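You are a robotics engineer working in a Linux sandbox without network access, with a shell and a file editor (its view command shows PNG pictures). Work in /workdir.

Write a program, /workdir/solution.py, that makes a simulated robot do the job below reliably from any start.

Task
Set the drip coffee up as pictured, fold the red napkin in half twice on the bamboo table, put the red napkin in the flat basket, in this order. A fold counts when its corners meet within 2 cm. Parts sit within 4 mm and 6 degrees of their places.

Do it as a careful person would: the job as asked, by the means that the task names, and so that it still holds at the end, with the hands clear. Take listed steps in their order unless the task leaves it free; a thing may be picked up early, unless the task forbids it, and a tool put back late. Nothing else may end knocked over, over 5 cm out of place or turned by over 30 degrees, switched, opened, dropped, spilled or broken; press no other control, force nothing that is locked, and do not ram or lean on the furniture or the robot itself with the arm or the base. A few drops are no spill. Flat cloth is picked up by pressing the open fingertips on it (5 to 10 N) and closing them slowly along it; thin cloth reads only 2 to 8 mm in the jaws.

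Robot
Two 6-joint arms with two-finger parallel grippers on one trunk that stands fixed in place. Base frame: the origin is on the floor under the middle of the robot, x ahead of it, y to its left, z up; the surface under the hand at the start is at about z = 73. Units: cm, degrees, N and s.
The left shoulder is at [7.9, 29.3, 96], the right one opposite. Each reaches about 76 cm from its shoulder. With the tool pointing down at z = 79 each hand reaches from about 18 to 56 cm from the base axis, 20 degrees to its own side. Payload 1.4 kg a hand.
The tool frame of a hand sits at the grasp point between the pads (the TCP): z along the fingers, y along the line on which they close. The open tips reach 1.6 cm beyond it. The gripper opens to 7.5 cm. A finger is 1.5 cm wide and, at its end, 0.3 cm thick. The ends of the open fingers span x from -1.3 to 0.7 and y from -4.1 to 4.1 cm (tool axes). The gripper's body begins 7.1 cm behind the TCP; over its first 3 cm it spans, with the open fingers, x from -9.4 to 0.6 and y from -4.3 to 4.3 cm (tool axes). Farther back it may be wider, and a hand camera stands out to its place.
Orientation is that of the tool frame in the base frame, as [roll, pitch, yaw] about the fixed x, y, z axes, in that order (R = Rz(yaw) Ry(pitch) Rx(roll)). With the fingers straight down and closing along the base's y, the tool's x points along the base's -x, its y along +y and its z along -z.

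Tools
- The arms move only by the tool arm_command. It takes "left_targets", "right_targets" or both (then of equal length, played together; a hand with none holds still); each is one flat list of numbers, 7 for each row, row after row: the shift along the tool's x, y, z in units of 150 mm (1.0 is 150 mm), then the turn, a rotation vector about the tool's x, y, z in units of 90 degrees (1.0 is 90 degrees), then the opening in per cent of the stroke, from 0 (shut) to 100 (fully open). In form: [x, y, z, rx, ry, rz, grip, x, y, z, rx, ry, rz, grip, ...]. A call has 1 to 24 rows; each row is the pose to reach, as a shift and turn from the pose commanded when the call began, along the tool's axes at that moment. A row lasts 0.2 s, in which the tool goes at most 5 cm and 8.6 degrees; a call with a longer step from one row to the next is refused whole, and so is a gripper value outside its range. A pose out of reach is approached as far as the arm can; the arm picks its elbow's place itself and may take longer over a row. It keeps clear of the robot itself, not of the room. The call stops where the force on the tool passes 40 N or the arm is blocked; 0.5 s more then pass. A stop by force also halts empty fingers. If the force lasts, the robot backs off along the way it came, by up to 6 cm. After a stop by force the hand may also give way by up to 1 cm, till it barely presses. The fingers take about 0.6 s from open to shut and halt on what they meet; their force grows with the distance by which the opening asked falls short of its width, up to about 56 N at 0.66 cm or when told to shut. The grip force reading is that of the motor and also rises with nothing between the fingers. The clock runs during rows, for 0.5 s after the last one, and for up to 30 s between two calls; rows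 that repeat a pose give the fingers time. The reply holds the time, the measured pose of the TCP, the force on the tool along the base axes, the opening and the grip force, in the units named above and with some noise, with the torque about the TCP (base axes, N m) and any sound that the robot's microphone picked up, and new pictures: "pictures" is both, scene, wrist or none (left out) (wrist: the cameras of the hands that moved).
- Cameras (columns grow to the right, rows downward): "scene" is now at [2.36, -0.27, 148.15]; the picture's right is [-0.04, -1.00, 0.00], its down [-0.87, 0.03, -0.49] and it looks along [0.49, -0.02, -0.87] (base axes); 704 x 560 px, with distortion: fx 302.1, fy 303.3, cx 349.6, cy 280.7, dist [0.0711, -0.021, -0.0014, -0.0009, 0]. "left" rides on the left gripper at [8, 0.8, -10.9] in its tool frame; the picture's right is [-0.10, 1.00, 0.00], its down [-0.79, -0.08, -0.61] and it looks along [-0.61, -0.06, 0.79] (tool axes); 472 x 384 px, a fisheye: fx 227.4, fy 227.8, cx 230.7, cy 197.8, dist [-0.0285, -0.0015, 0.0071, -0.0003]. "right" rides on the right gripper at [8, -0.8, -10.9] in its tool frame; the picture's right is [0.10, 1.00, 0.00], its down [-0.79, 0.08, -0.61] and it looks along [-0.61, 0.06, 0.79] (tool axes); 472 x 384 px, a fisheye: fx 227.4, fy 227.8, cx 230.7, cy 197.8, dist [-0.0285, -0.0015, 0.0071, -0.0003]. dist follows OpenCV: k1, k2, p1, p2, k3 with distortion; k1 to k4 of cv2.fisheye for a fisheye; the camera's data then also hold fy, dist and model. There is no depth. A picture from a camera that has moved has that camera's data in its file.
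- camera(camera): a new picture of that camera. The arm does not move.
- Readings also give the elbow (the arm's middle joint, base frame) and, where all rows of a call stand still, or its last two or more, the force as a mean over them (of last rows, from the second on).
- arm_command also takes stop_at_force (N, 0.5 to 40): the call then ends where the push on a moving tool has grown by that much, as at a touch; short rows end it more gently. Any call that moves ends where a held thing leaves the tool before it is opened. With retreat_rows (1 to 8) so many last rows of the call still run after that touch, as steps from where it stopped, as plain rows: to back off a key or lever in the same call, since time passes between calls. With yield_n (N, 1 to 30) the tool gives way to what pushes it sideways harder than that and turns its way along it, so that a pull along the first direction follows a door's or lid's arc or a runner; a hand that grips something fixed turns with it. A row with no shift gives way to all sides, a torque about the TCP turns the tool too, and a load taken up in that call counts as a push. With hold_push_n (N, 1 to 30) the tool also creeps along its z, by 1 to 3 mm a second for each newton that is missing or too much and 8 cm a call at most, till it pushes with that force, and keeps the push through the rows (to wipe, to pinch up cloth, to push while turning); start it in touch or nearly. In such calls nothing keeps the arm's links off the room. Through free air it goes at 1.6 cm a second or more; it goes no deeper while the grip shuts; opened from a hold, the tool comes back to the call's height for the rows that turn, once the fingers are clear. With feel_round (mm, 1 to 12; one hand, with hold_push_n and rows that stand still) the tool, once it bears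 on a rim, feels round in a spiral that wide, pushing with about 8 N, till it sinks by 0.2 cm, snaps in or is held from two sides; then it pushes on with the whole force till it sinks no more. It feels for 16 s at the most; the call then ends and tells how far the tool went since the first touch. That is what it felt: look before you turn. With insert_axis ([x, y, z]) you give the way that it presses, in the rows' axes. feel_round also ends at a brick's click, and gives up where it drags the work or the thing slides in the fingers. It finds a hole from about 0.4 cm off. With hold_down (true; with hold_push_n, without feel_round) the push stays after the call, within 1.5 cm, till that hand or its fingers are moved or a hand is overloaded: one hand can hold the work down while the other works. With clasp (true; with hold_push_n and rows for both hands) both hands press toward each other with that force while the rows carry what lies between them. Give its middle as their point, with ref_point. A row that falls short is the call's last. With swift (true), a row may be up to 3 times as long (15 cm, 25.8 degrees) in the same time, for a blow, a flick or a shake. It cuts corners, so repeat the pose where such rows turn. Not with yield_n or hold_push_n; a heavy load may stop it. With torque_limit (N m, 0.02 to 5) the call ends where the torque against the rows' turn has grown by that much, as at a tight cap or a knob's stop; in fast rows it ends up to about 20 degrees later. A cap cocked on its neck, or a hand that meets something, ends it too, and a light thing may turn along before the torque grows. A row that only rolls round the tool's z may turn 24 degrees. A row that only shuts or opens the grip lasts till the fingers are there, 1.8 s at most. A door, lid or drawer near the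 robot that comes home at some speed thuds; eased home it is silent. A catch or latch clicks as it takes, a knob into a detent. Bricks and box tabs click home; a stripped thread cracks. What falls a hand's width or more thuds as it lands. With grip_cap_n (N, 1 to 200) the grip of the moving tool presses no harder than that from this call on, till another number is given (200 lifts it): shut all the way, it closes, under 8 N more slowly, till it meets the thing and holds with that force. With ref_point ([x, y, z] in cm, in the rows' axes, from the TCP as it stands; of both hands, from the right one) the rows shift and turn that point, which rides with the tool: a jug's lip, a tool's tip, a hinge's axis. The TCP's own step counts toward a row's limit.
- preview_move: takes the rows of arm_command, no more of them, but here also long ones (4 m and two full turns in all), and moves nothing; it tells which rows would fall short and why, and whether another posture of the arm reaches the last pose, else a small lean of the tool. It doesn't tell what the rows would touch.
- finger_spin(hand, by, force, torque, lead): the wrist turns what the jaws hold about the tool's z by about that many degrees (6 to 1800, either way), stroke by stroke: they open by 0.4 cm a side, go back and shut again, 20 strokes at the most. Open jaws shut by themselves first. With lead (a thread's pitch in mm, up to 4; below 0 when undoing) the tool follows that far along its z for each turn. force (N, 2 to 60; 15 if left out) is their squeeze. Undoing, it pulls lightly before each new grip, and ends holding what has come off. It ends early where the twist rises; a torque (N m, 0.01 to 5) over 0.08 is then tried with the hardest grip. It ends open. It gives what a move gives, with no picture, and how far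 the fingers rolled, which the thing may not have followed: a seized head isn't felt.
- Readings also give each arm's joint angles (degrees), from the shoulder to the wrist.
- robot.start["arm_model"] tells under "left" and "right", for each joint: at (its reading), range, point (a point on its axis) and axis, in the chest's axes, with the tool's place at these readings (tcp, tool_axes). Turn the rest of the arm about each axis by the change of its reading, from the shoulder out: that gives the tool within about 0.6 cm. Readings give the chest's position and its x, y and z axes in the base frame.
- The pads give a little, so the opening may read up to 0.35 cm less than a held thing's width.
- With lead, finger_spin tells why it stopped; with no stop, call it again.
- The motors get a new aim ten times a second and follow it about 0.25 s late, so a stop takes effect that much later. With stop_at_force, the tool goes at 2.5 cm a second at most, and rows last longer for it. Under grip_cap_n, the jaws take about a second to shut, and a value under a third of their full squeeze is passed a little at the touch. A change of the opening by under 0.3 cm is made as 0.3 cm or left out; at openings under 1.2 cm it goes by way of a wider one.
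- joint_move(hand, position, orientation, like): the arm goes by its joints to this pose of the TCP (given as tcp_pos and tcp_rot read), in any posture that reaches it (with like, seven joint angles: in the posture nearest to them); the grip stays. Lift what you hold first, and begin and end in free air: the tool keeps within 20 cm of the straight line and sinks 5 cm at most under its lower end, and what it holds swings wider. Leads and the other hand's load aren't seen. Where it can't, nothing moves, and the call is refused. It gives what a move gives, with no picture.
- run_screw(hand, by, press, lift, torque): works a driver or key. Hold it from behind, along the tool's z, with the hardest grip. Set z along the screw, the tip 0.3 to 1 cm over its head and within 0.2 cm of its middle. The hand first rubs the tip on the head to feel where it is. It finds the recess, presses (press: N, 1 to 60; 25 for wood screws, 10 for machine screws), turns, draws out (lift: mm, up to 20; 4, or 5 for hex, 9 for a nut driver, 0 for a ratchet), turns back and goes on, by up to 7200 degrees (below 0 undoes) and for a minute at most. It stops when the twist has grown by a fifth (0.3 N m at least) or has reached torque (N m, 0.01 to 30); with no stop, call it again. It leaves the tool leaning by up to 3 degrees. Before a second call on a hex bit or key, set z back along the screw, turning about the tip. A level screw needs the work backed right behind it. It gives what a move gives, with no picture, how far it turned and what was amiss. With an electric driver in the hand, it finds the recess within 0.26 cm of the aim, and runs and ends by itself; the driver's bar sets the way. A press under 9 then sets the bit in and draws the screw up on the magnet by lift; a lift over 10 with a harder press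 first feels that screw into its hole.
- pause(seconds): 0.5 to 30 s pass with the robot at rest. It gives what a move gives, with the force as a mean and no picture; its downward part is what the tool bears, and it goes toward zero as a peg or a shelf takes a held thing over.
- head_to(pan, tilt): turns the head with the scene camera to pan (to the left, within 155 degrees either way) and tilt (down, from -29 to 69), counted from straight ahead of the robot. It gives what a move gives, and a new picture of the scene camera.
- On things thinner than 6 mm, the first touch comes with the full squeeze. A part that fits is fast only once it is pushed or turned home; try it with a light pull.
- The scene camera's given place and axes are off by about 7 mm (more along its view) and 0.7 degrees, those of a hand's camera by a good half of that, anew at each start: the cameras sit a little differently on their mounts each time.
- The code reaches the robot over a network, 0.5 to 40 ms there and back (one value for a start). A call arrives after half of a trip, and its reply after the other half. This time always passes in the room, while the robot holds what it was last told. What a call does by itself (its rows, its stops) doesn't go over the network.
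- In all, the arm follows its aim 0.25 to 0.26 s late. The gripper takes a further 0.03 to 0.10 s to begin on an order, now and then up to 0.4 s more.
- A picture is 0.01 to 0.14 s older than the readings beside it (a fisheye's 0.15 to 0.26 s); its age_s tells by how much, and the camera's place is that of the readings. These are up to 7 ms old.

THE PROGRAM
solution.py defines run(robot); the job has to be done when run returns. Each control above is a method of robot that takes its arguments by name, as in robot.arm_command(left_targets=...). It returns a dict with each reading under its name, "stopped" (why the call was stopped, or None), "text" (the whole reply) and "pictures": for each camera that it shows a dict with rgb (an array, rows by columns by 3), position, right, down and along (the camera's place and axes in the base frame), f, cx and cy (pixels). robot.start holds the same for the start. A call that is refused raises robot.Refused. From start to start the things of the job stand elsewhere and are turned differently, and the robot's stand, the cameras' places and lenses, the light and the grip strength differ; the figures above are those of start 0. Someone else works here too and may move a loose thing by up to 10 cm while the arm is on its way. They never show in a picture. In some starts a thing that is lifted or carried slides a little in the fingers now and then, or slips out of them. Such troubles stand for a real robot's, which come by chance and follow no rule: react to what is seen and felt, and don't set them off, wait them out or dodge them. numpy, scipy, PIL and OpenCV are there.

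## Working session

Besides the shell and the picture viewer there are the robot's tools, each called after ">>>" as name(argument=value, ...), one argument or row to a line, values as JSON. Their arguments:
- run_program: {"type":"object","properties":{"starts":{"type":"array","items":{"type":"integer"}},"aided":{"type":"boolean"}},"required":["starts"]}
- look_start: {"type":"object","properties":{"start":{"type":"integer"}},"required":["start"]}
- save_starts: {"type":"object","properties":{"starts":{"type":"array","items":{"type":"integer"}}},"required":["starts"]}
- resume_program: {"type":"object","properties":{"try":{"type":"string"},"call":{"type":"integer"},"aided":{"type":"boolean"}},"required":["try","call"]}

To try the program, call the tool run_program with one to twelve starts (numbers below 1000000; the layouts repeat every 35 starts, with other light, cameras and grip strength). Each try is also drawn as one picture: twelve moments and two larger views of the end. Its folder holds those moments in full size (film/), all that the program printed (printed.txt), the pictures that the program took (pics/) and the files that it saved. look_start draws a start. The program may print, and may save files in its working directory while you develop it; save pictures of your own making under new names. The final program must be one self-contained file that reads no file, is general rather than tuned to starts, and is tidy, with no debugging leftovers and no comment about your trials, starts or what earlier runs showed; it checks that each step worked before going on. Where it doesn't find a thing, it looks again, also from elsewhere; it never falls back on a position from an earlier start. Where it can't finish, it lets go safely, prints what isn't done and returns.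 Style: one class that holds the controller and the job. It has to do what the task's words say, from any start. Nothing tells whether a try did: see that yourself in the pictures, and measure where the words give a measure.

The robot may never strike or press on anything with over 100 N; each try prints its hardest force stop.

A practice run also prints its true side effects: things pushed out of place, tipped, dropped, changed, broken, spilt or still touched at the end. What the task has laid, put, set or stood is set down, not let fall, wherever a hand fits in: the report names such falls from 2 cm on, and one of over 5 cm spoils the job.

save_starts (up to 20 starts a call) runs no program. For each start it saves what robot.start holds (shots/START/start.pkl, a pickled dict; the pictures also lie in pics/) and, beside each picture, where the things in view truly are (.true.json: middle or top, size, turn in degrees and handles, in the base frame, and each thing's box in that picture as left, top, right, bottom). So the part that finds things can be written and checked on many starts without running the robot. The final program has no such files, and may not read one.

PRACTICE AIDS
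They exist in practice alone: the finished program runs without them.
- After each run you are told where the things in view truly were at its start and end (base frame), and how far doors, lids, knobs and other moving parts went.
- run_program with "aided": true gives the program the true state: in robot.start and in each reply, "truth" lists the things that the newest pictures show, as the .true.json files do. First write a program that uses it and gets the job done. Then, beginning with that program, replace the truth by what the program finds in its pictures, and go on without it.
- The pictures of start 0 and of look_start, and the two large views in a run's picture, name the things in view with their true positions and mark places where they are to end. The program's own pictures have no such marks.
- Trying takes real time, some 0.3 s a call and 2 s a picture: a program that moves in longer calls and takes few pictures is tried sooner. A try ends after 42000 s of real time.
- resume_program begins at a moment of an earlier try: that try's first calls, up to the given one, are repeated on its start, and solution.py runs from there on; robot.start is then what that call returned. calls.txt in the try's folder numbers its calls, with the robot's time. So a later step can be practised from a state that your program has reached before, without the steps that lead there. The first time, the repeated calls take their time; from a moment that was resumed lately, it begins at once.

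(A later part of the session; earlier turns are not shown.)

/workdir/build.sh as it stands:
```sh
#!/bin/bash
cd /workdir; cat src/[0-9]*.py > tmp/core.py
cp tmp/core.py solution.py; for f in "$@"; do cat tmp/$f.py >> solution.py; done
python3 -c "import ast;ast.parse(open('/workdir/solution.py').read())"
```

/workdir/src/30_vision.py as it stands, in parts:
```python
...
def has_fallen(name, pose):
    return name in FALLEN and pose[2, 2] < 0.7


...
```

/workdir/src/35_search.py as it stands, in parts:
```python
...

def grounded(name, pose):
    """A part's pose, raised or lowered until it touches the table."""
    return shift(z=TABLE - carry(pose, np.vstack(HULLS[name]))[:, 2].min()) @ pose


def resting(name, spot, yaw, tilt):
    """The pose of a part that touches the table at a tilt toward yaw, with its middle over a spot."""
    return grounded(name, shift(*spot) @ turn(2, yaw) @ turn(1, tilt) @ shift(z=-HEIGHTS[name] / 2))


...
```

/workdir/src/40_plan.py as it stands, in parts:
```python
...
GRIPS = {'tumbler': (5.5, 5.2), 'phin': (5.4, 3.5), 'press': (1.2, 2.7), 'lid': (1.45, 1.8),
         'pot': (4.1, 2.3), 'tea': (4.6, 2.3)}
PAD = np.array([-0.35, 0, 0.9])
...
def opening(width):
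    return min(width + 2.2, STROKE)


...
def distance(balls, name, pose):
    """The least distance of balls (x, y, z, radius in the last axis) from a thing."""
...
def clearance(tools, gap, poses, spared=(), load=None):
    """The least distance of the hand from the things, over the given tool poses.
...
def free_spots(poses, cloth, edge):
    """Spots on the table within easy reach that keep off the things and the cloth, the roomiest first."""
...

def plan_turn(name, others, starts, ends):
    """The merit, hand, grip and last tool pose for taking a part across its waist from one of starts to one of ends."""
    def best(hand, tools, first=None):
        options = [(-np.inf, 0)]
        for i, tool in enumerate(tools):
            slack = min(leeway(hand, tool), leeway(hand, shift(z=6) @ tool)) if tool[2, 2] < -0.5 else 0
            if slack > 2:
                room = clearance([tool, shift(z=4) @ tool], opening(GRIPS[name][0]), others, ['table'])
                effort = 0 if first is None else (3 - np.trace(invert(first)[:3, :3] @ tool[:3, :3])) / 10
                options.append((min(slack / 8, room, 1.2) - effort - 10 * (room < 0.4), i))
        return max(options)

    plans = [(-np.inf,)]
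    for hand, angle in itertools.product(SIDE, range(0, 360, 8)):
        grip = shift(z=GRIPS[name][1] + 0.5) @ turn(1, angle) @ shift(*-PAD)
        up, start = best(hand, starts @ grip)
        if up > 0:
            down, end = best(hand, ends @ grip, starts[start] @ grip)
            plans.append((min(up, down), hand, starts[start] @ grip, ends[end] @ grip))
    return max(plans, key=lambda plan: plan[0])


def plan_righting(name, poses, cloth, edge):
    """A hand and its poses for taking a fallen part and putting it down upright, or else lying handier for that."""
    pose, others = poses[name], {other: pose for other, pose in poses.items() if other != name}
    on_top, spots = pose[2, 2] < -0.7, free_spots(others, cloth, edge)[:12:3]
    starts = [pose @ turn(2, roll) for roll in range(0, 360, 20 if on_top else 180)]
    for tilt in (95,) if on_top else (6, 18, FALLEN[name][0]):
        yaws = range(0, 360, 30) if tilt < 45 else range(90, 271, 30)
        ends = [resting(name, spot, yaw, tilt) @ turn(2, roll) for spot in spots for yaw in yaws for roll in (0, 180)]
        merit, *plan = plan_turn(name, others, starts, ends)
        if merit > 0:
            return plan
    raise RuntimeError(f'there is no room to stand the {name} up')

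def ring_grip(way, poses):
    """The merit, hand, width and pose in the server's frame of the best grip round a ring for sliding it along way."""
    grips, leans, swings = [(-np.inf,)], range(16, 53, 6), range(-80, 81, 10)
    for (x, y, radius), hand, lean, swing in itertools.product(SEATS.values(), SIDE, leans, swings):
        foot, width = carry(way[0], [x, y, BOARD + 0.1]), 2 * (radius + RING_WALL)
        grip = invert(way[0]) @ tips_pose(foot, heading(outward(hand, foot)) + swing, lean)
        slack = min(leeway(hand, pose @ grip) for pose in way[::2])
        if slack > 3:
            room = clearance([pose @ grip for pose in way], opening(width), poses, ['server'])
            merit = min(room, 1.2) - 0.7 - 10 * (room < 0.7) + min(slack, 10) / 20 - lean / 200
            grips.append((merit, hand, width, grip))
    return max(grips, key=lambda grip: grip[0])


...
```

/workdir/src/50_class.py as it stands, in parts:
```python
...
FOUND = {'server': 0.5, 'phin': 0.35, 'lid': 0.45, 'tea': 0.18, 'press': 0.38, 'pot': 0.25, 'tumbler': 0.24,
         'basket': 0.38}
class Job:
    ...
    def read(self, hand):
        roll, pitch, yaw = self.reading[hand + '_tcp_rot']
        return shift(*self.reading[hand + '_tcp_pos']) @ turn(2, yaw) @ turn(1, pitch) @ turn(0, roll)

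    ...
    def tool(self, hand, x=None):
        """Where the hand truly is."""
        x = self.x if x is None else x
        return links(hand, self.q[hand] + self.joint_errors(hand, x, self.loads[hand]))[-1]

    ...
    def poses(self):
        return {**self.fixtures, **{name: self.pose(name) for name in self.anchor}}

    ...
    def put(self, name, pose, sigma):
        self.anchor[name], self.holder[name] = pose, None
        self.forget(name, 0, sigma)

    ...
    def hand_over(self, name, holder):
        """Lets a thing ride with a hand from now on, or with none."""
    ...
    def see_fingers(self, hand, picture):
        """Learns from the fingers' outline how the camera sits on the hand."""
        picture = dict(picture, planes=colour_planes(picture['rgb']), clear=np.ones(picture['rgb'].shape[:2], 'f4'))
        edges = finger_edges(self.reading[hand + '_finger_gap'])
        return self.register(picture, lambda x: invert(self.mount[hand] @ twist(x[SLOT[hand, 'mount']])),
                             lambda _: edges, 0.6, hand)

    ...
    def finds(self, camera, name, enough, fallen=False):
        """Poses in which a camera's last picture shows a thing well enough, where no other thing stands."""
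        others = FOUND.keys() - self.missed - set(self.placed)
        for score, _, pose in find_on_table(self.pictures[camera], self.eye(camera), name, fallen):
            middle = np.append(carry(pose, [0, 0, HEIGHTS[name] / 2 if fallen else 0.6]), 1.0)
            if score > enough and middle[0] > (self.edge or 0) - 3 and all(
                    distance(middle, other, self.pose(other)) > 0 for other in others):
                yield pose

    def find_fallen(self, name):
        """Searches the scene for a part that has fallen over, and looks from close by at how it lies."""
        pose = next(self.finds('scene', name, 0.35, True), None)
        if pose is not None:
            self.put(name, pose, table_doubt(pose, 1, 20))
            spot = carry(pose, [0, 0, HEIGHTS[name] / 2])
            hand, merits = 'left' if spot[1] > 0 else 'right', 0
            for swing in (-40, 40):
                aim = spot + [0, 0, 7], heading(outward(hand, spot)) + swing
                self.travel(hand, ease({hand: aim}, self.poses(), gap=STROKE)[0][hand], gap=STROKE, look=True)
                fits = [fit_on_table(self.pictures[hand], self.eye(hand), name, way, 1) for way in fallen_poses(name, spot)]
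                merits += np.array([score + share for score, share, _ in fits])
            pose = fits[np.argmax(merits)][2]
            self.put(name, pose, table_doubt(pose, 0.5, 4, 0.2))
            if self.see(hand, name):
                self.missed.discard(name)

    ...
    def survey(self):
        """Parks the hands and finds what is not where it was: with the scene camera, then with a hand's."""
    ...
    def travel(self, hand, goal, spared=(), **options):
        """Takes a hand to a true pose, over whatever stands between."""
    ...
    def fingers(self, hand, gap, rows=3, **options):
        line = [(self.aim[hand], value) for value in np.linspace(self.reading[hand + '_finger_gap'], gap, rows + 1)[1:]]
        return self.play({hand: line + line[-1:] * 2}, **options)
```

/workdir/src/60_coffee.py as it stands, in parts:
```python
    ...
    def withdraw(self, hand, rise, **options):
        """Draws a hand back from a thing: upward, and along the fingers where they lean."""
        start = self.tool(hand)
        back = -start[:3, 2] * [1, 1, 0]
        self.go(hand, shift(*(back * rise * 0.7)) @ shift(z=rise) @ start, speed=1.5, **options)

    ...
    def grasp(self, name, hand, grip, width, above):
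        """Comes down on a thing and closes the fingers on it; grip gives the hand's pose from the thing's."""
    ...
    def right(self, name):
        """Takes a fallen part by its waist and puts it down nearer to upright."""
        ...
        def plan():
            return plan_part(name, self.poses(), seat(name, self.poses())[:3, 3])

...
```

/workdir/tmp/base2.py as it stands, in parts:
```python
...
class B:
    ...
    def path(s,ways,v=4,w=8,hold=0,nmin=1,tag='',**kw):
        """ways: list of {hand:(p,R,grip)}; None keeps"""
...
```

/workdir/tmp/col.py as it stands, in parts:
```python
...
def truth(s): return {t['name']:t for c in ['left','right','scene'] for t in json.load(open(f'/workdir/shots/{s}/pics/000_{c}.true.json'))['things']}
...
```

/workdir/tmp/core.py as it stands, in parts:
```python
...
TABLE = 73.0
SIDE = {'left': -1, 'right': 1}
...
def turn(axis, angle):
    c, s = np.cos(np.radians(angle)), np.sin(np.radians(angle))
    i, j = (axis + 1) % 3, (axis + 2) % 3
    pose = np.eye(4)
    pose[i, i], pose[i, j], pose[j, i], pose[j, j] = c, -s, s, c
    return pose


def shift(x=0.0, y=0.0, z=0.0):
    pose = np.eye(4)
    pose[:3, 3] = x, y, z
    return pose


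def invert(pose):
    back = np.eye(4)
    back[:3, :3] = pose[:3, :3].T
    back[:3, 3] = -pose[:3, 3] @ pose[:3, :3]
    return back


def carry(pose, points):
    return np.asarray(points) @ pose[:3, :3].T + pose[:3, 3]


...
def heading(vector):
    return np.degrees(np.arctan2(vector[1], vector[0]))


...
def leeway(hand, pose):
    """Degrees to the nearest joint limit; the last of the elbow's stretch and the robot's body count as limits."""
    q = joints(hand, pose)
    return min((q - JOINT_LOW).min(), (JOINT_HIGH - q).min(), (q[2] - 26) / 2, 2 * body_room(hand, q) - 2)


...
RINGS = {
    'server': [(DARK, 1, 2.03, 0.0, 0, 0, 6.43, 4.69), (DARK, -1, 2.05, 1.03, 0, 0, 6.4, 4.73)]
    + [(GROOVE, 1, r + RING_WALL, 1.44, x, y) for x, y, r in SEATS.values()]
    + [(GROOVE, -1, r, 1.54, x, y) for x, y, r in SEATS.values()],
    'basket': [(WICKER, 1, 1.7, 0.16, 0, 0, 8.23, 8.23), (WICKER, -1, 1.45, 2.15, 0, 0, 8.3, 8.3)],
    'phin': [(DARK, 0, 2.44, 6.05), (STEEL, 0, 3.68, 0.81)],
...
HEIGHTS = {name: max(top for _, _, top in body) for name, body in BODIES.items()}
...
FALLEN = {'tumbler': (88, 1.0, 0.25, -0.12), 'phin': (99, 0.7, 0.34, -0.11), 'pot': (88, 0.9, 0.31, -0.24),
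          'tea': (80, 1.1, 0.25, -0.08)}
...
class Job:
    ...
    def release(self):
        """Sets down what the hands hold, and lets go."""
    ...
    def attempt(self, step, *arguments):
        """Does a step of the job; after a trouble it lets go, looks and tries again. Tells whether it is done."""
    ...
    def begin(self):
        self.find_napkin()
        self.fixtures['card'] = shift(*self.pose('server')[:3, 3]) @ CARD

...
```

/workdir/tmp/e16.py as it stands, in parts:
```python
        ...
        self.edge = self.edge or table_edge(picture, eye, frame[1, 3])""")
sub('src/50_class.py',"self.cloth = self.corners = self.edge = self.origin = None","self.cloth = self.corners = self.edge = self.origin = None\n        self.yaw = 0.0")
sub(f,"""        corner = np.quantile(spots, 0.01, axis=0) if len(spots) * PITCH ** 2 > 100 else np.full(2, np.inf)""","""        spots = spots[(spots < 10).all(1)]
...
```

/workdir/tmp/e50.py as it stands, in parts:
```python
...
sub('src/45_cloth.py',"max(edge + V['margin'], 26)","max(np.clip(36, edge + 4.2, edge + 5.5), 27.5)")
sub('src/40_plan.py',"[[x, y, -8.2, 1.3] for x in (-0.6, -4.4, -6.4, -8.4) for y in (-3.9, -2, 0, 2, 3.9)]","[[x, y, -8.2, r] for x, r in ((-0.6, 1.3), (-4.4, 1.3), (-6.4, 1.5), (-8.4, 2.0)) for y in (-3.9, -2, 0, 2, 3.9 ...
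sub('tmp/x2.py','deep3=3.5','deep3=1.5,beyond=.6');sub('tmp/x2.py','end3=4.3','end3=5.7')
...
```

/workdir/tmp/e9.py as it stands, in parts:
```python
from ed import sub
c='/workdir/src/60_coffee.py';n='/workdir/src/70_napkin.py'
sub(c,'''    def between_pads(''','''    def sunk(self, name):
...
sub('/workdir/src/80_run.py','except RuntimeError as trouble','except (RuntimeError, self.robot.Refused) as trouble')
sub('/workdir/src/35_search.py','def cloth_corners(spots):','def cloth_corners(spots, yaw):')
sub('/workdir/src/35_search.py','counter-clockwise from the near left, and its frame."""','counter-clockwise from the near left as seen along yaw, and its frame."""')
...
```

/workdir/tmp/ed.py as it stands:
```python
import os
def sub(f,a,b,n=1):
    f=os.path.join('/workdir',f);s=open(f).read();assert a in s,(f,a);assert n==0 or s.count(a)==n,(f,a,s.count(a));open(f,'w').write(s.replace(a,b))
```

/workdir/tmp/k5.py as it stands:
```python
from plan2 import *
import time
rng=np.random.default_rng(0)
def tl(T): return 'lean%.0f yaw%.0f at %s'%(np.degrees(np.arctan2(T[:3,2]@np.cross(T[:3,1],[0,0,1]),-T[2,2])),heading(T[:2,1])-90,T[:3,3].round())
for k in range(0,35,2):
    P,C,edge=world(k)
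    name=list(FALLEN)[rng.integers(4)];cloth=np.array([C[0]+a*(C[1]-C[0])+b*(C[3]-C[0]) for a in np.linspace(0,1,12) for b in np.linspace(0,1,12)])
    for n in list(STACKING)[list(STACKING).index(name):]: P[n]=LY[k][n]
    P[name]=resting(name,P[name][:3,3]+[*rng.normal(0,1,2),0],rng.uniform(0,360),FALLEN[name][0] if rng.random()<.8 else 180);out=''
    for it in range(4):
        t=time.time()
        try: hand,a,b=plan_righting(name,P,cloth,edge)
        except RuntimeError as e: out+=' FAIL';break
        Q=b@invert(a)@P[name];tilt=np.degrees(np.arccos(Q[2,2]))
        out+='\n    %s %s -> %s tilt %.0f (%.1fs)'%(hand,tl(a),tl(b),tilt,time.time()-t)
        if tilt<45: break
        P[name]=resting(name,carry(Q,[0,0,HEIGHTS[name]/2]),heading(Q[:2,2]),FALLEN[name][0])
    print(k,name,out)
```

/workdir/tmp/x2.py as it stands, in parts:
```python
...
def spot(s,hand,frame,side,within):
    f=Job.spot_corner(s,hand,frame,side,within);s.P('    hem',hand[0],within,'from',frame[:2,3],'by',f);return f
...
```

```bash
cd /workdir; python3 - <<'EOF'
import sys; sys.path.insert(0,'tmp')
from ed import sub
s=open('src/40_plan.py').read()
a=s.index('def plan_turn(');b=s.index('def ring_grip(')
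s=s[:a]+'''def plan_turn(name, others, starts, ends):
    """The merit, hand and its two poses for taking a part across its waist from one of starts to one of ends."""
    def merit(hand, tool, load=None):
        slack = min(leeway(hand, tool), leeway(hand, shift(z=6) @ tool)) if tool[2, 2] < -0.55 else 0
        if slack < 2:
            return -1
        return min(slack / 8, clearance([tool, shift(z=4) @ tool], gap, others, ['table'], load) - 0.4, 1)

    plans, gap = [(-1,)], opening(GRIPS[name][0])
    for hand, angle in itertools.product(SIDE, range(0, 360, 8)):
        grip = shift(z=GRIPS[name][1] + 0.5) @ turn(1, angle) @ shift(*-PAD)
        up, first = max(((merit(hand, tool), tool) for tool in starts @ grip), key=lambda option: option[0])
        for last in ends @ grip if up > 0 else []:
            ease = (1 + np.trace(first[:3, :3].T @ last[:3, :3])) / 4
            plans.append((min(up, merit(hand, last, (name, invert(grip)))) * ease, hand, first, last))
    return max(plans, key=lambda plan: plan[0])


def plan_righting(name, poses, cloth, edge):
    """A hand and its poses for taking a fallen part and putting it down upright, or else lying handier for that."""
    pose, others = poses[name], {other: pose for other, pose in poses.items() if other != name}
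    on_top, spots = pose[2, 2] < -0.7, [middle(name, pose), *free_spots(others, cloth, edge)[:12:3]]
    starts = [pose @ turn(2, roll) for roll in range(0, 360, 20 if on_top else 180)]
    for tilt in (95,) if on_top else (6, 18, FALLEN[name][0]):
        yaws = range(0, 360, 30) if tilt < 45 else range(90, 271, 30)
        ends = [resting(name, spot, yaw, tilt) @ turn(2, roll) for spot in spots for yaw in yaws for roll in (0, 180)]
        merit, *plan = plan_turn(name, others, starts, ends)
        if merit > (0.2 if tilt == 6 else 0):
            return plan
    raise RuntimeError(f'there is no room to stand the {name} up')


'''+s[b:]
s=s.replace("ease = (1 + np.trace","direct = (1 + np.trace").replace("invert(grip)))) * ease,","invert(grip)))) * direct,")
open('src/40_plan.py','w').write(s)
sub('src/35_search.py','''def grounded(name, pose):''','''def middle_of(name, pose):
    return carry(pose, [0, 0, HEIGHTS[name] / 2])


def grounded(name, pose):''')
sub('src/40_plan.py','[middle(name, pose), *free','[middle_of(name, pose), *free')
sub('src/50_class.py','middle = np.append(carry(pose, [0, 0, HEIGHTS[name] / 2 if fallen else 0.6]), 1.0)','middle = np.append(middle_of(name, pose) if fallen else carry(pose, [0, 0, 0.6]), 1.0)')
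sub('src/50_class.py','spot = carry(pose, [0, 0, HEIGHTS[name] / 2])','spot = middle_of(name, pose)')
sub('src/60_coffee.py','carry(pose, [0, 0, HEIGHTS[name] / 2])','middle_of(name, pose)')
sub('src/35_search.py','shift(*spot) @ turn(2, yaw) @ turn(1, tilt)','shift(*spot[:2]) @ turn(2, yaw) @ turn(1, tilt)')
EOF
./build.sh; cd tmp; time python3 k5.py
```

```text
0 tea 
    right lean48 yaw6 at [ 42. -16.  75.] -> lean-37 yaw0 at [ 30. -12.  76.] tilt 95 (0.9s)
    right lean-12 yaw0 at [ 29. -12.  76.] -> lean-74 yaw-180 at [ 29. -12.  77.] tilt 18 (0.2s)
2 pot 
    right lean36 yaw83 at [ 37. -16.  76.] -> lean-46 yaw-240 at [ 37. -15.  77.] tilt 6 (0.7s)
4 pot 
    right lean20 yaw-231 at [ 38. -19.  76.] -> lean-50 yaw-240 at [ 37. -18.  77.] tilt 18 (0.7s)
6 tea 
    right lean52 yaw-49 at [ 41. -33.  75.] -> lean52 yaw-90 at [ 41. -33.  75.] tilt 80 (0.5s)
    right lean28 yaw90 at [ 41. -34.  76.] -> lean-46 yaw90 at [ 41. -33.  77.] tilt 6 (0.7s)
8 tumbler 
    left lean-28 yaw45 at [40. -3. 77.] -> lean54 yaw0 at [38. -4. 79.] tilt 6 (0.4s)
10 phin 
    left lean48 yaw18 at [37. -9. 75.] -> lean-37 yaw60 at [44. -1. 77.] tilt 95 (0.9s)
    right lean31 yaw60 at [44. -1. 77.] -> lean-50 yaw-210 at [49.  2. 78.] tilt 18 (0.5s)
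12 tea 
    right lean36 yaw68 at [ 42. -28.  76.] -> lean-38 yaw90 at [ 43. -27.  77.] tilt 6 (0.9s)
14 tea 
    right lean44 yaw9 at [ 46. -23.  76.] -> lean-30 yaw-0 at [ 35. -14.  77.] tilt 6 (1.4s)
16 phin 
    right lean-39 yaw-231 at [ 40. -22.  77.] -> lean54 yaw90 at [ 40. -25.  78.] tilt 6 (1.2s)
18 phin 
    right lean-39 yaw-238 at [43. -7. 77.] -> lean54 yaw60 at [43. -9. 78.] tilt 6 (0.8s)
20 phin 
    right lean-40 yaw-250 at [34. -6. 76.] -> lean45 yaw-240 at [30. -8. 77.] tilt 95 (0.8s)
    left lean47 yaw-60 at [29. -6. 76.] -> lean-34 yaw30 at [30. -8. 79.] tilt 18 (0.5s)
22 tea 
    right lean-28 yaw-224 at [ 52. -18.  76.] -> lean-28 yaw90 at [ 42. -13.  76.] tilt 80 (0.8s)
    right lean-28 yaw-90 at [ 42. -13.  76.] -> lean46 yaw-60 at [ 41. -11.  76.] tilt 6 (0.8s)
24 pot 
    right lean20 yaw-253 at [ 44. -33.  76.] -> lean-50 yaw-240 at [ 44. -31.  77.] tilt 18 (0.6s)
26 phin 
    left lean55 yaw-109 at [ 33. -17.  76.] -> lean-26 yaw-150 at [ 38. -10.  79.] tilt 18 (1.2s)
28 pot 
    right lean48 yaw72 at [ 37. -16.  75.] -> lean-37 yaw60 at [ 35. -40.  76.] tilt 95 (1.2s)
    right lean44 yaw60 at [ 34. -41.  75.] -> lean-38 yaw60 at [ 35. -40.  77.] tilt 6 (0.8s)
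30 pot 
    right lean48 yaw-74 at [ 45. -23.  75.] -> lean-37 yaw-60 at [ 40. -12.  76.] tilt 95 (0.6s)
    right lean-36 yaw-240 at [ 39. -11.  76.] -> lean46 yaw-240 at [ 42. -11.  76.] tilt 6 (0.9s)
32 phin 
    left lean40 yaw-2 at [ 37. -11.  76.] -> lean-45 yaw60 at [42. -6. 77.] tilt 95 (0.8s)
    right lean31 yaw60 at [42. -7. 77.] -> lean-50 yaw-210 at [41. -8. 78.] tilt 18 (0.4s)
34 phin 
    right lean55 yaw-1 at [ 37. -14.  76.] -> lean-38 yaw-30 at [ 35. -14.  78.] tilt 6 (0.5s)
real	0m20.858s
user	0m15.998s
sys	0m0.154s
```

```bash
cd /workdir; python3 - <<'EOF'
import sys; sys.path.insert(0,'tmp')
from ed import sub
sub('src/40_plan.py','direct = (1 + np.trace(first[:3, :3].T @ last[:3, :3])) / 4','direct = (1.2 + np.trace(first[:3, :3].T @ last[:3, :3])) / 4')
EOF
cat > tmp/x4.py <<'EOF'

import os
K=int(os.getcwd().split('start')[-1].split('_')[0]);rng=np.random.default_rng(K)
def tr(s,name):
    t=s.truth[NM[name]];P=s.pose(name)
    return 'true %s tilt %s top %s | belief %s tilt %.0f top %.0f'%(t['centre'],t.get('tilt'),(t['yaw']+270)%360-180,middle_of(name,P),np.degrees(np.arccos(np.clip(P[2,2],-1,1))),heading(P[:2,2]))
def topple(s,name):
    poses=s.poses();others={k:v for k,v in poses.items() if k!=name};pose=poses[name]
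    starts=[pose@turn(2,r) for r in range(0,360,20)]
    for _ in range(12):
        spots=[pose[:3,3]+[*rng.normal(0,3,2),0] for _ in range(2)];y0=rng.uniform(0,360)
        ends=[resting(name,sp,y0+y,68)@turn(2,r) for sp in spots for y in(0,25) for r in(0,180)]
        ends=[e for e in ends if min(distance(np.array([[*carry(e,[0,0,z])[:2],74.5,3.3] for z in(1,HEIGHTS[name]/2,HEIGHTS[name]+.5)]),k,v) for k,v in others.items() if k in RINGS)>0 and e[0,3]>s.edge+6]
        if not ends: continue
        m,*plan=plan_turn(name,others,starts,ends)
        if m>0: break
    else: raise RuntimeError('no topple plan')
    hand,a,b=plan;grip=invert(pose)@a
    s.grasp(name,hand,lambda p:p@grip,GRIPS[name][0],5);s.hand_over(name,hand);s.origin=pose[:3,3],0
    s.travel(hand,shift(z=.8)@b,speed=3.)
    s.fingers(hand,7.5,1);s.hand_over(name,None);s.put(name,shift(*s.pose(name)[:2,3],TABLE),[2,2,.02,.1,.1,3]);s.missed.add(name);s.dropped.add(name)
    s.withdraw(hand,7)
def recover(s,name):
    if name in s.missed: s.survey()
    s.P('@ FOUND',name,'obs',s.nobs-1,tr(s,name))
    for _ in range(3):
        if has_fallen(name,s.pose(name)):
            s.right(name);s.P('@ RIGHTED',name,'obs',s.nobs-1,tr(s,name))
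_note=Dbg.note
def note(s,r):
    _note(s,r)
    if r['clock']>215: raise KeyboardInterrupt('cap')
Dbg.note=note
def main(s):
    for hand in SIDE: s.see_fingers(hand,s.robot.start['pictures'][hand])
    s.begin()
    for name in (('tumbler','tea'),('phin','pot'),('tumbler','phin'),('phin','tumbler'))[K%4]:
        try: topple(s,name)
        except RuntimeError as e: s.P('>> topple',name,e);s.release();continue
        s.P('@ TOPPLED',name,'t%.0f'%s.reading['clock'])
        s.attempt(recover,s,name);s.P('@ DONE',name,'t%.0f'%s.reading['clock'],tr(s,name))
        if has_fallen(name,s.pose(name)) or name in s.missed: break
Dbg.run=main
EOF
./build.sh dbg x4
```

```text
(no output)
```

>>> run_program(
  starts=[1295,1296,1297,1298,1299,1301,1303,1305,1308,1309,1310,1314],
  aided=true,
)

```text
start 1295: the program ran to its end; ended at 120 s after 49 calls; force stops 0; side effects: none; picture: runs/054_start1295/film.png
truly, at the start (base frame, cm): coffee server middle [54.8, -5.6, 73.9], turned -92.0 degrees; small tumbler middle [38.6, 1.0, 76.9], turned -78.0 degrees; phin cup middle [31.9, -9.8, 76.0], turned -90.0 degrees; phin press middle [29.8, 2.6, 75.0], turned -76.0 degrees; phin lid middle [42.6, -7.6, 74.5], turned -97.0 degrees; milk pot middle [32.0, -17.5, 75.3], turned -90.0 degrees; small tea cup middle [42.6, -16.1, 75.1], turned -94.0 degrees; red napkin middle [46.7, 19.9, 73.0], its own corners [[30.3, 34.8, 73.1], [31.8, 4.6, 73.1], [62.1, 5.6, 73.1], [60.6, 35.8, 73.1]], 100% lying open; bamboo table top [60.0, 36.5, 73.0], turned -90.0 degrees; guest basket top [43.6, -31.4, 73.4], turned -91.0 degrees; flat basket middle [43.6, -31.4, 74.2], turned -91.0 degrees
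truly, at the end (base frame, cm): coffee server middle [54.8, -5.6, 73.9], turned -92.0 degrees; small tumbler middle [42.5, 3.3, 77.0], turned -77.0 degrees; phin cup middle [29.0, 1.7, 76.1], turned 159.0 degrees; phin press middle [27.4, 8.1, 75.0], turned -47.0 degrees; phin lid middle [42.6, -7.6, 74.5], turned -97.0 degrees; milk pot middle [32.0, -17.5, 75.3], turned -90.0 degrees; small tea cup middle [42.6, -16.1, 75.1], turned -94.0 degrees; red napkin middle [46.7, 19.9, 73.0], its own corners [[30.3, 34.8, 73.1], [31.8, 4.6, 73.1], [62.1, 5.5, 73.1], [60.6, 35.8, 73.1]], 100% lying open; bamboo table top [60.0, 36.5, 73.0], turned -90.0 degrees; guest basket top [43.6, -31.4, 73.4], turned -91.0 degrees; flat basket middle [43.6, -31.4, 74.2], turned -91.0 degrees; coffee leaflet middle [77.1, -5.3, 86.3], turned -90.0 degrees

start 1296: the program ran to its end; ended at 216 s after 81 calls; force stops 0; side effects: none; picture: runs/054_start1296/film.png
truly, at the start (base frame, cm): coffee server middle [61.7, -20.1, 73.9], turned -80.0 degrees; small tumbler middle [44.4, -10.0, 76.9], turned -99.0 degrees; phin cup middle [39.4, -19.6, 76.0], turned -87.0 degrees; phin press middle [34.0, -7.3, 75.0], turned -93.0 degrees; phin lid middle [48.2, -19.2, 74.5], turned -87.0 degrees; milk pot middle [39.4, -28.5, 75.3], turned -84.0 degrees; small tea cup middle [48.8, -27.9, 75.1], turned -84.0 degrees; red napkin middle [52.0, 11.3, 73.0], its own corners [[34.8, 25.3, 73.1], [38.0, -4.8, 73.1], [68.2, -2.1, 73.1], [65.0, 27.9, 73.1]], 100% lying open; bamboo table top [65.0, 26.5, 73.0], turned -90.0 degrees; guest basket top [48.1, -43.2, 73.4], turned -91.0 degrees; flat basket middle [48.1, -43.2, 74.2], turned -91.0 degrees
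truly, at the end (base frame, cm): coffee server middle [61.7, -20.1, 73.9], turned -80.0 degrees; small tumbler middle [38.5, -9.8, 76.9], turned -101.0 degrees; phin cup middle [39.4, -19.6, 76.0], turned -87.0 degrees; phin press middle [34.0, -7.3, 75.0], turned -93.0 degrees; phin lid middle [48.2, -19.2, 74.5], turned -87.0 degrees; milk pot middle [39.4, -28.5, 75.3], turned -84.0 degrees; small tea cup middle [46.2, -27.4, 75.2], turned -139.0 degrees; red napkin middle [52.0, 11.3, 73.0], its own corners [[34.8, 25.3, 73.1], [38.0, -4.8, 73.1], [68.2, -2.1, 73.1], [65.0, 27.9, 73.1]], 100% lying open; bamboo table top [65.0, 26.5, 73.0], turned -90.0 degrees; guest basket top [48.1, -43.2, 73.4], turned -91.0 degrees; flat basket middle [48.1, -43.2, 74.2], turned -91.0 degrees

start 1297: the program ran to its end; ended at 216 s after 68 calls; force stops 0; side effects: none; picture: runs/054_start1297/film.png
truly, at the start (base frame, cm): coffee server middle [61.3, -5.0, 73.9], turned -93.0 degrees; small tumbler middle [43.8, 0.7, 76.9], turned -10.0 degrees; phin cup middle [38.0, -8.7, 76.0], turned -90.0 degrees; phin press middle [35.6, 1.7, 75.0], turned 104.0 degrees; phin lid middle [46.1, -8.8, 74.5], turned -90.0 degrees; milk pot middle [36.4, -16.2, 75.3], turned -86.0 degrees; small tea cup middle [43.9, -16.3, 75.1], turned -89.0 degrees; red napkin middle [46.4, 21.7, 73.0], its own corners [[31.4, 38.1, 73.1], [30.1, 7.9, 73.1], [60.4, 6.0, 73.1], [61.7, 36.2, 73.1]], 100% lying open; bamboo table top [65.0, 36.5, 73.0], turned -90.0 degrees; guest basket top [45.3, -32.7, 73.4], turned -99.0 degrees; flat basket middle [45.3, -32.7, 74.2], turned -99.0 degrees
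truly, at the end (base frame, cm): coffee server middle [61.3, -5.0, 73.9], turned -93.0 degrees; small tumbler middle [43.8, 0.7, 76.9], turned -10.0 degrees; phin cup middle [37.7, -10.4, 77.3], turned -40.0 degrees; phin press middle [35.6, 1.7, 75.0], turned 104.0 degrees; phin lid middle [46.1, -8.8, 74.5], turned -90.0 degrees; milk pot middle [36.4, -16.2, 75.3], turned -86.0 degrees; small tea cup middle [43.9, -16.3, 75.1], turned -89.0 degrees; red napkin middle [46.4, 21.7, 73.0], its own corners [[31.4, 38.1, 73.1], [30.1, 7.9, 73.1], [60.4, 6.0, 73.1], [61.7, 36.2, 73.1]], 100% lying open; bamboo table top [65.0, 36.5, 73.0], turned -90.0 degrees; guest basket top [45.3, -32.7, 73.4], turned -99.0 degrees; flat basket middle [45.3, -32.7, 74.2], turned -99.0 degrees

start 1298: the program ran to its end; ended at 165 s after 69 calls; force stops 0; side effects: none; picture: runs/054_start1298/film.png
truly, at the start (base frame, cm): coffee server middle [61.6, -13.7, 73.9], turned -80.0 degrees; small tumbler middle [47.4, -5.9, 76.9], turned -63.0 degrees; phin cup middle [37.1, -13.2, 76.0], turned -85.0 degrees; phin press middle [37.7, -2.9, 75.0], turned -145.0 degrees; phin lid middle [47.8, -14.0, 74.5], turned -90.0 degrees; milk pot middle [37.3, -22.0, 75.3], turned -95.0 degrees; small tea cup middle [46.6, -21.5, 75.1], turned -89.0 degrees; red napkin middle [50.1, 17.5, 73.0], its own corners [[33.8, 32.6, 73.1], [35.1, 2.3, 73.1], [65.4, 3.0, 73.1], [64.1, 33.3, 73.1]], 100% lying open; bamboo table top [65.0, 31.5, 73.0], turned -90.0 degrees; guest basket top [53.9, -37.5, 73.4], turned -92.0 degrees; flat basket middle [53.9, -37.5, 74.2], turned -92.0 degrees
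truly, at the end (base frame, cm): coffee server middle [61.6, -13.7, 73.9], turned -80.0 degrees; small tumbler middle [35.2, -39.1, 76.9], turned -101.0 degrees; phin cup middle [39.0, -6.4, 76.2], turned -93.0 degrees; phin press middle [37.5, -2.2, 75.0], turned -146.0 degrees; phin lid middle [47.8, -14.0, 74.5], turned -90.0 degrees; milk pot middle [37.3, -22.0, 75.3], turned -95.0 degrees; small tea cup middle [46.6, -21.5, 75.1], turned -89.0 degrees; red napkin middle [50.1, 17.5, 73.0], its own corners [[33.8, 32.6, 73.1], [35.1, 2.3, 73.1], [65.4, 3.0, 73.1], [64.1, 33.3, 73.1]], 100% lying open; bamboo table top [65.0, 31.5, 73.0], turned -90.0 degrees; guest basket top [53.9, -37.5, 73.4], turned -92.0 degrees; flat basket middle [53.9, -37.5, 74.2], turned -92.0 degrees

start 1299: the program ran to its end; ended at 183 s after 70 calls; force stops 0; side effects: none; picture: runs/054_start1299/film.png
truly, at the start (base frame, cm): coffee server middle [67.0, -5.0, 73.9], turned -83.0 degrees; small tumbler middle [49.6, 0.9, 76.9], turned -119.0 degrees; phin cup middle [35.8, -8.9, 76.0], turned -84.0 degrees; phin press middle [35.9, 2.1, 75.0], turned 147.0 degrees; phin lid middle [45.2, -8.7, 74.5], turned -99.0 degrees; milk pot middle [37.9, -18.1, 75.3], turned -101.0 degrees; small tea cup middle [51.5, -17.3, 75.1], turned -69.0 degrees; red napkin middle [51.0, 21.7, 73.0], its own corners [[36.0, 38.0, 73.1], [34.8, 7.8, 73.1], [65.1, 6.0, 73.1], [66.3, 36.2, 73.1]], 100% lying open; bamboo table top [65.0, 36.5, 73.0], turned -90.0 degrees; guest basket top [45.9, -33.4, 73.4], turned -85.0 degrees; flat basket middle [45.9, -33.4, 74.2], turned -85.0 degrees
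truly, at the end (base frame, cm): coffee server middle [67.0, -5.0, 73.9], turned -83.0 degrees; small tumbler middle [45.3, 0.9, 76.9], turned -107.0 degrees; phin cup middle [37.9, -10.4, 76.1], turned -99.0 degrees; phin press middle [35.9, 2.1, 75.0], turned 147.0 degrees; phin lid middle [45.2, -8.7, 74.5], turned -99.0 degrees; milk pot middle [37.9, -18.1, 75.3], turned -101.0 degrees; small tea cup middle [51.5, -17.3, 75.1], turned -69.0 degrees; red napkin middle [51.0, 21.7, 73.0], its own corners [[36.0, 38.0, 73.1], [34.8, 7.8, 73.1], [65.1, 6.0, 73.1], [66.3, 36.2, 73.1]], 100% lying open; bamboo table top [65.0, 36.5, 73.0], turned -90.0 degrees; guest basket top [45.9, -33.4, 73.4], turned -85.0 degrees; flat basket middle [45.9, -33.4, 74.2], turned -85.0 degrees; coffee leaflet middle [87.1, -10.8, 86.3], turned -93.0 degrees

start 1301: the program ran to its end; ended at 65 s after 28 calls; force stops 0; side effects: none; picture: runs/054_start1301/film.png
truly, at the start (base frame, cm): coffee server middle [56.1, -22.8, 73.9], turned -94.0 degrees; small tumbler middle [38.5, -13.8, 76.9], turned -152.0 degrees; phin cup middle [31.0, -23.6, 76.0], turned -172.0 degrees; phin press middle [29.7, -13.2, 75.0], turned -174.0 degrees; phin lid middle [42.5, -23.5, 74.5], turned -86.0 degrees; milk pot middle [33.9, -31.6, 75.3], turned -95.0 degrees; small tea cup middle [42.5, -32.3, 75.1], turned -91.0 degrees; red napkin middle [45.2, 7.6, 73.0], its own corners [[29.3, 23.1, 73.1], [29.8, -7.2, 73.1], [60.2, -7.3, 73.1], [59.6, 23.0, 73.1]], 100% lying open; bamboo table top [60.0, 21.5, 73.0], turned -90.0 degrees; guest basket top [42.6, -47.4, 73.4], turned -85.0 degrees; flat basket middle [42.6, -47.4, 74.2], turned -85.0 degrees
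truly, at the end (base frame, cm): coffee server middle [56.1, -22.8, 73.9], turned -94.0 degrees; small tumbler middle [38.5, -13.8, 76.9], turned -152.0 degrees; phin cup middle [33.9, -26.1, 76.1], turned 154.0 degrees; phin press middle [29.7, -13.2, 75.0], turned -174.0 degrees; phin lid middle [42.5, -23.5, 74.5], turned -86.0 degrees; milk pot middle [35.6, -33.4, 75.1], turned -79.0 degrees; small tea cup middle [42.5, -32.3, 75.1], turned -91.0 degrees; red napkin middle [45.2, 7.6, 73.0], its own corners [[29.3, 23.1, 73.1], [29.8, -7.2, 73.1], [60.2, -7.3, 73.1], [59.6, 23.0, 73.1]], 100% lying open; bamboo table top [60.0, 21.5, 73.0], turned -90.0 degrees; guest basket top [42.6, -47.4, 73.4], turned -85.0 degrees; flat basket middle [42.6, -47.4, 74.2], turned -85.0 degrees; teal t-shirt middle [51.6, 50.5, 73.2], its own corners (two of the hem, then the upper outer ends) [[29.7, 32.3, 73.2], [27.3, 65.5, 73.2], [61.3, 76.5, 73.3], [64.8, 26.2, 73.3]], the middle of its top edge [71.8, 52.0, 73.2], 100% lying open

start 1303: the program ran to its end; ended at 28 s after 8 calls; force stops 0; side effects: none; picture: runs/054_start1303/film.png
truly, at the start (base frame, cm): coffee server middle [50.9, -15.8, 73.9], turned -81.0 degrees; small tumbler middle [37.6, -4.3, 76.9], turned -104.0 degrees; phin cup middle [27.2, -17.8, 76.0], turned -86.0 degrees; phin press middle [29.3, -6.8, 75.0], turned 15.0 degrees; phin lid middle [38.2, -12.6, 74.5], turned -86.0 degrees; milk pot middle [21.5, -28.7, 75.3], turned -62.0 degrees; small tea cup middle [36.0, -21.8, 75.1], turned -105.0 degrees; red napkin middle [42.7, 15.6, 73.0], its own corners [[26.1, 30.3, 73.1], [28.0, 0.1, 73.1], [58.4, 1.5, 73.1], [56.4, 31.7, 73.1]], 100% lying open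; bamboo table top [55.0, 31.5, 73.0], turned -90.0 degrees; guest basket top [37.7, -37.7, 73.4], turned -93.0 degrees; flat basket middle [37.7, -37.7, 74.2], turned -93.0 degrees; coffee leaflet middle [71.4, -6.0, 86.3], turned -90.0 degrees
truly, at the end (base frame, cm): coffee server middle [50.9, -15.8, 73.9], turned -81.0 degrees; small tumbler middle [37.6, -4.3, 76.9], turned -104.0 degrees; phin cup middle [24.7, -22.5, 76.1], turned -85.0 degrees; phin press middle [29.3, -6.8, 75.0], turned 15.0 degrees; phin lid middle [38.2, -12.6, 74.5], turned -86.0 degrees; milk pot middle [21.5, -28.7, 75.3], turned -62.0 degrees; small tea cup middle [36.0, -21.8, 75.1], turned -105.0 degrees; red napkin middle [42.7, 15.6, 73.0], its own corners [[26.1, 30.3, 73.1], [28.0, 0.1, 73.1], [58.4, 1.5, 73.1], [56.4, 31.7, 73.1]], 100% lying open; bamboo table top [55.0, 31.5, 73.0], turned -90.0 degrees; guest basket top [37.7, -37.7, 73.4], turned -93.0 degrees; flat basket middle [37.7, -37.7, 74.2], turned -93.0 degrees

start 1305: the program ran to its end; ended at 40 s after 15 calls; force stops 0; side effects: none; picture: runs/054_start1305/film.png
truly, at the start (base frame, cm): coffee server middle [65.5, -5.9, 73.9], turned -104.0 degrees; small tumbler middle [48.7, 1.6, 76.9], turned -78.0 degrees; phin cup middle [37.9, -9.3, 76.0], turned -79.0 degrees; phin press middle [35.5, 0.6, 75.0], turned -106.0 degrees; phin lid middle [47.7, -9.4, 74.5], turned -79.0 degrees; milk pot middle [38.7, -17.6, 75.3], turned -77.0 degrees; small tea cup middle [47.5, -17.5, 75.1], turned -91.0 degrees; red napkin middle [48.2, 22.8, 73.0], its own corners [[32.7, 38.7, 73.1], [32.4, 8.4, 73.1], [62.8, 7.6, 73.1], [63.0, 37.8, 73.1]], 100% lying open; bamboo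 table top [65.0, 36.5, 73.0], turned -90.0 degrees; guest basket top [45.8, -32.6, 73.4], turned -92.0 degrees; flat basket middle [45.8, -32.6, 74.2], turned -92.0 degrees
truly, at the end (base frame, cm): coffee server middle [65.5, -5.9, 73.9], turned -104.0 degrees; small tumbler middle [48.7, 1.6, 76.9], turned -78.0 degrees; phin cup middle [34.1, -13.7, 76.1], turned -22.0 degrees; phin press middle [35.5, 0.6, 75.0], turned -106.0 degrees; phin lid middle [47.7, -9.4, 74.5], turned -79.0 degrees; milk pot middle [38.7, -17.5, 75.3], turned -77.0 degrees; small tea cup middle [47.5, -17.5, 75.1], turned -91.0 degrees; red napkin middle [48.2, 22.8, 73.0], its own corners [[32.7, 38.7, 73.1], [32.4, 8.4, 73.1], [62.8, 7.6, 73.1], [63.0, 37.8, 73.1]], 100% lying open; bamboo table top [65.0, 36.5, 73.0], turned -90.0 degrees; guest basket top [45.8, -32.6, 73.4], turned -92.0 degrees; flat basket middle [45.8, -32.6, 74.2], turned -92.0 degrees

start 1308: the program ran to its end; ended at 146 s after 56 calls; force stops 0; side effects: none; picture: runs/054_start1308/film.png
truly, at the start (base frame, cm): coffee server middle [58.0, -4.6, 73.9], turned -87.0 degrees; small tumbler middle [45.4, 7.3, 76.9], turned -88.0 degrees; phin cup middle [35.3, -3.7, 76.0], turned -54.0 degrees; phin press middle [37.1, 6.1, 75.0], turned -14.0 degrees; phin lid middle [45.4, -2.5, 74.5], turned -7.0 degrees; milk pot middle [35.6, -14.9, 75.3], turned -109.0 degrees; small tea cup middle [45.6, -11.2, 75.1], turned -87.0 degrees; red napkin middle [50.1, 25.9, 73.0], its own corners [[34.5, 41.8, 73.1], [34.3, 11.5, 73.1], [64.7, 10.7, 73.1], [64.9, 41.0, 73.1]], 100% lying open; bamboo table top [65.0, 41.5, 73.0], turned -90.0 degrees; guest basket top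 [50.0, -29.1, 73.4], turned -90.0 degrees; flat basket middle [50.0, -29.1, 74.2], turned -90.0 degrees
truly, at the end (base frame, cm): coffee server middle [58.0, -4.6, 73.9], turned -87.0 degrees; small tumbler middle [42.4, 11.5, 77.0], turned -42.0 degrees; phin cup middle [35.3, -3.7, 76.0], turned -54.0 degrees; phin press middle [37.1, 6.1, 75.0], turned -14.0 degrees; phin lid middle [45.4, -2.5, 74.5], turned -7.0 degrees; milk pot middle [35.6, -14.9, 75.3], turned -109.0 degrees; small tea cup middle [46.4, -11.4, 75.1], turned 31.0 degrees; red napkin middle [50.1, 25.9, 73.0], its own corners [[34.5, 41.8, 73.1], [34.3, 11.5, 73.1], [64.7, 10.7, 73.1], [64.9, 41.0, 73.1]], 100% lying open; bamboo table top [65.0, 41.5, 73.0], turned -90.0 degrees; guest basket top [50.0, -29.1, 73.4], turned -90.0 degrees; coffee leaflet middle [84.1, -5.4, 86.3], turned -101.0 degrees; flat basket middle [50.0, -29.1, 74.2], turned -90.0 degrees

start 1309: the program ran to its end; ended at 126 s after 51 calls; force stops 0; side effects: none; picture: runs/054_start1309/film.png
truly, at the start (base frame, cm): coffee server middle [59.5, -14.0, 73.9], turned -90.0 degrees; small tumbler middle [47.9, -6.4, 76.9], turned 82.0 degrees; phin cup middle [37.0, -13.8, 76.0], turned -106.0 degrees; phin press middle [39.7, -3.8, 75.0], turned -106.0 degrees; phin lid middle [47.8, -14.0, 74.5], turned -90.0 degrees; milk pot middle [32.9, -24.3, 75.3], turned 123.0 degrees; small tea cup middle [48.2, -22.9, 75.1], turned -89.0 degrees; red napkin middle [51.4, 17.6, 73.0], its own corners [[36.3, 33.9, 73.1], [35.2, 3.6, 73.1], [65.6, 2.0, 73.1], [66.6, 32.2, 73.1]], 100% lying open; bamboo table top [65.0, 31.5, 73.0], turned -90.0 degrees; guest basket top [51.1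, -37.7, 73.4], turned -93.0 degrees; flat basket middle [51.1, -37.7, 74.2], turned -93.0 degrees
truly, at the end (base frame, cm): coffee server middle [59.5, -14.0, 73.9], turned -90.0 degrees; small tumbler middle [47.9, -6.4, 76.9], turned 82.0 degrees; phin cup middle [36.1, -9.3, 76.1], turned -106.0 degrees; phin press middle [39.7, -3.8, 75.0], turned -106.0 degrees; phin lid middle [47.8, -14.0, 74.5], turned -90.0 degrees; milk pot middle [35.1, -23.3, 75.3], turned 63.0 degrees; small tea cup middle [48.2, -22.9, 75.1], turned -89.0 degrees; red napkin middle [51.4, 17.6, 73.0], its own corners [[36.3, 33.9, 73.1], [35.2, 3.6, 73.1], [65.6, 2.0, 73.1], [66.6, 32.2, 73.1]], 100% lying open; bamboo table top [65.0, 31.5, 73.0], turned -90.0 degrees; guest basket top [51.1, -37.7, 73.4], turned -93.0 degrees; flat basket middle [51.1, -37.7, 74.2], turned -93.0 degrees; coffee leaflet middle [78.0, -21.7, 86.3], turned -88.0 degrees

start 1310: the program ran to its end; ended at 90 s after 41 calls; force stops 0; side effects: guest glass is still touched; picture: runs/054_start1310/film.png
truly, at the start (base frame, cm): coffee server middle [60.5, -4.2, 73.9], turned -93.0 degrees; small tumbler middle [46.1, 2.3, 76.9], turned -93.0 degrees; phin cup middle [39.2, -11.0, 76.0], turned -93.0 degrees; phin press middle [36.3, 1.3, 75.0], turned 102.0 degrees; phin lid middle [47.9, -9.7, 74.5], turned -95.0 degrees; milk pot middle [34.5, -19.6, 75.3], turned 103.0 degrees; small tea cup middle [48.1, -17.6, 75.1], turned -88.0 degrees; red napkin middle [48.2, 20.6, 73.0], its own corners [[32.3, 36.0, 73.1], [32.8, 5.8, 73.1], [63.2, 5.8, 73.1], [62.6, 36.0, 73.1]], 100% lying open; bamboo table top [65.0, 36.5, 73.0], turned -90.0 degrees; guest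 basket top [54.9, -32.8, 73.4], turned -88.0 degrees; flat basket middle [54.9, -32.8, 74.2], turned -88.0 degrees; teal t-shirt middle [56.6, 65.5, 73.2], its own corners (two of the hem, then the upper outer ends) [[34.7, 47.3, 73.2], [32.3, 80.5, 73.2], [66.3, 91.5, 73.3], [69.8, 41.2, 73.3]], the middle of its top edge [76.8, 67.0, 73.2], 100% lying open
truly, at the end (base frame, cm): coffee server middle [60.5, -4.2, 73.9], turned -93.0 degrees; small tumbler middle [45.1, 7.4, 95.4], turned -56.0 degrees; phin cup middle [39.2, -11.0, 76.0], turned -93.0 degrees; phin press middle [36.3, 1.3, 75.0], turned 102.0 degrees; phin lid middle [47.9, -9.7, 74.5], turned -95.0 degrees; milk pot middle [34.5, -19.6, 75.3], turned 103.0 degrees; small tea cup middle [48.1, -17.6, 75.1], turned -88.0 degrees; red napkin middle [48.2, 20.6, 73.0], its own corners [[32.3, 36.0, 73.1], [32.8, 5.8, 73.1], [63.2, 5.8, 73.1], [62.6, 36.0, 73.1]], 100% lying open; bamboo table top [65.0, 36.5, 73.0], turned -90.0 degrees; guest basket top [54.9, -32.8, 73.4], turned -88.0 degrees; coffee leaflet middle [81.6, -5.0, 86.3], turned -87.0 degrees; flat basket middle [54.9, -32.8, 74.2], turned -88.0 degrees

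start 1314: the program ran to its end; ended at 128 s after 49 calls; force stops 0; side effects: none; picture: runs/054_start1314/film.png
truly, at the start (base frame, cm): coffee server middle [62.2, -14.0, 73.9], turned -91.0 degrees; small tumbler middle [39.5, -4.5, 76.9], turned -81.0 degrees; phin cup middle [32.7, -13.3, 76.0], turned -90.0 degrees; phin press middle [32.1, -2.3, 75.0], turned -88.0 degrees; phin lid middle [41.9, -13.2, 74.5], turned -58.0 degrees; milk pot middle [31.1, -21.8, 75.3], turned 26.0 degrees; small tea cup middle [41.9, -22.9, 75.1], turned -97.0 degrees; red napkin middle [46.3, 16.5, 73.0], its own corners [[29.4, 30.9, 73.1], [31.9, 0.7, 73.1], [62.2, 2.7, 73.1], [59.7, 32.8, 73.1]], 100% lying open; bamboo table top [60.0, 31.5, 73.0], turned -90.0 degrees; guest basket top [41.0, -37.3, 73.4], turned -90.0 degrees; flat basket middle [41.0, -37.3, 74.2], turned -90.0 degrees
truly, at the end (base frame, cm): coffee server middle [62.2, -14.0, 73.9], turned -91.0 degrees; small tumbler middle [40.7, -3.0, 76.9], turned -71.0 degrees; phin cup middle [35.4, -6.7, 76.1], turned -28.0 degrees; phin press middle [32.1, -2.3, 75.0], turned -88.0 degrees; phin lid middle [49.5, -15.0, 74.5], turned -59.0 degrees; milk pot middle [31.1, -21.8, 75.3], turned 26.0 degrees; small tea cup middle [41.9, -22.9, 75.1], turned -97.0 degrees; red napkin middle [46.3, 16.5, 73.0], its own corners [[29.4, 30.9, 73.1], [31.9, 0.7, 73.1], [62.2, 2.7, 73.1], [59.7, 32.8, 73.1]], 100% lying open; bamboo table top [60.0, 31.5, 73.0], turned -90.0 degrees; guest basket top [41.0, -37.3, 73.4], turned -90.0 degrees; flat basket middle [41.0, -37.3, 74.2], turned -90.0 degrees; teal t-shirt middle [51.6, 60.5, 73.2], its own corners (two of the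 hem, then the upper outer ends) [[29.7, 42.3, 73.2], [27.3, 75.5, 73.2], [61.3, 86.5, 73.3], [64.8, 36.2, 73.3]], the middle of its top edge [71.8, 62.0, 73.2], 100% lying open
```

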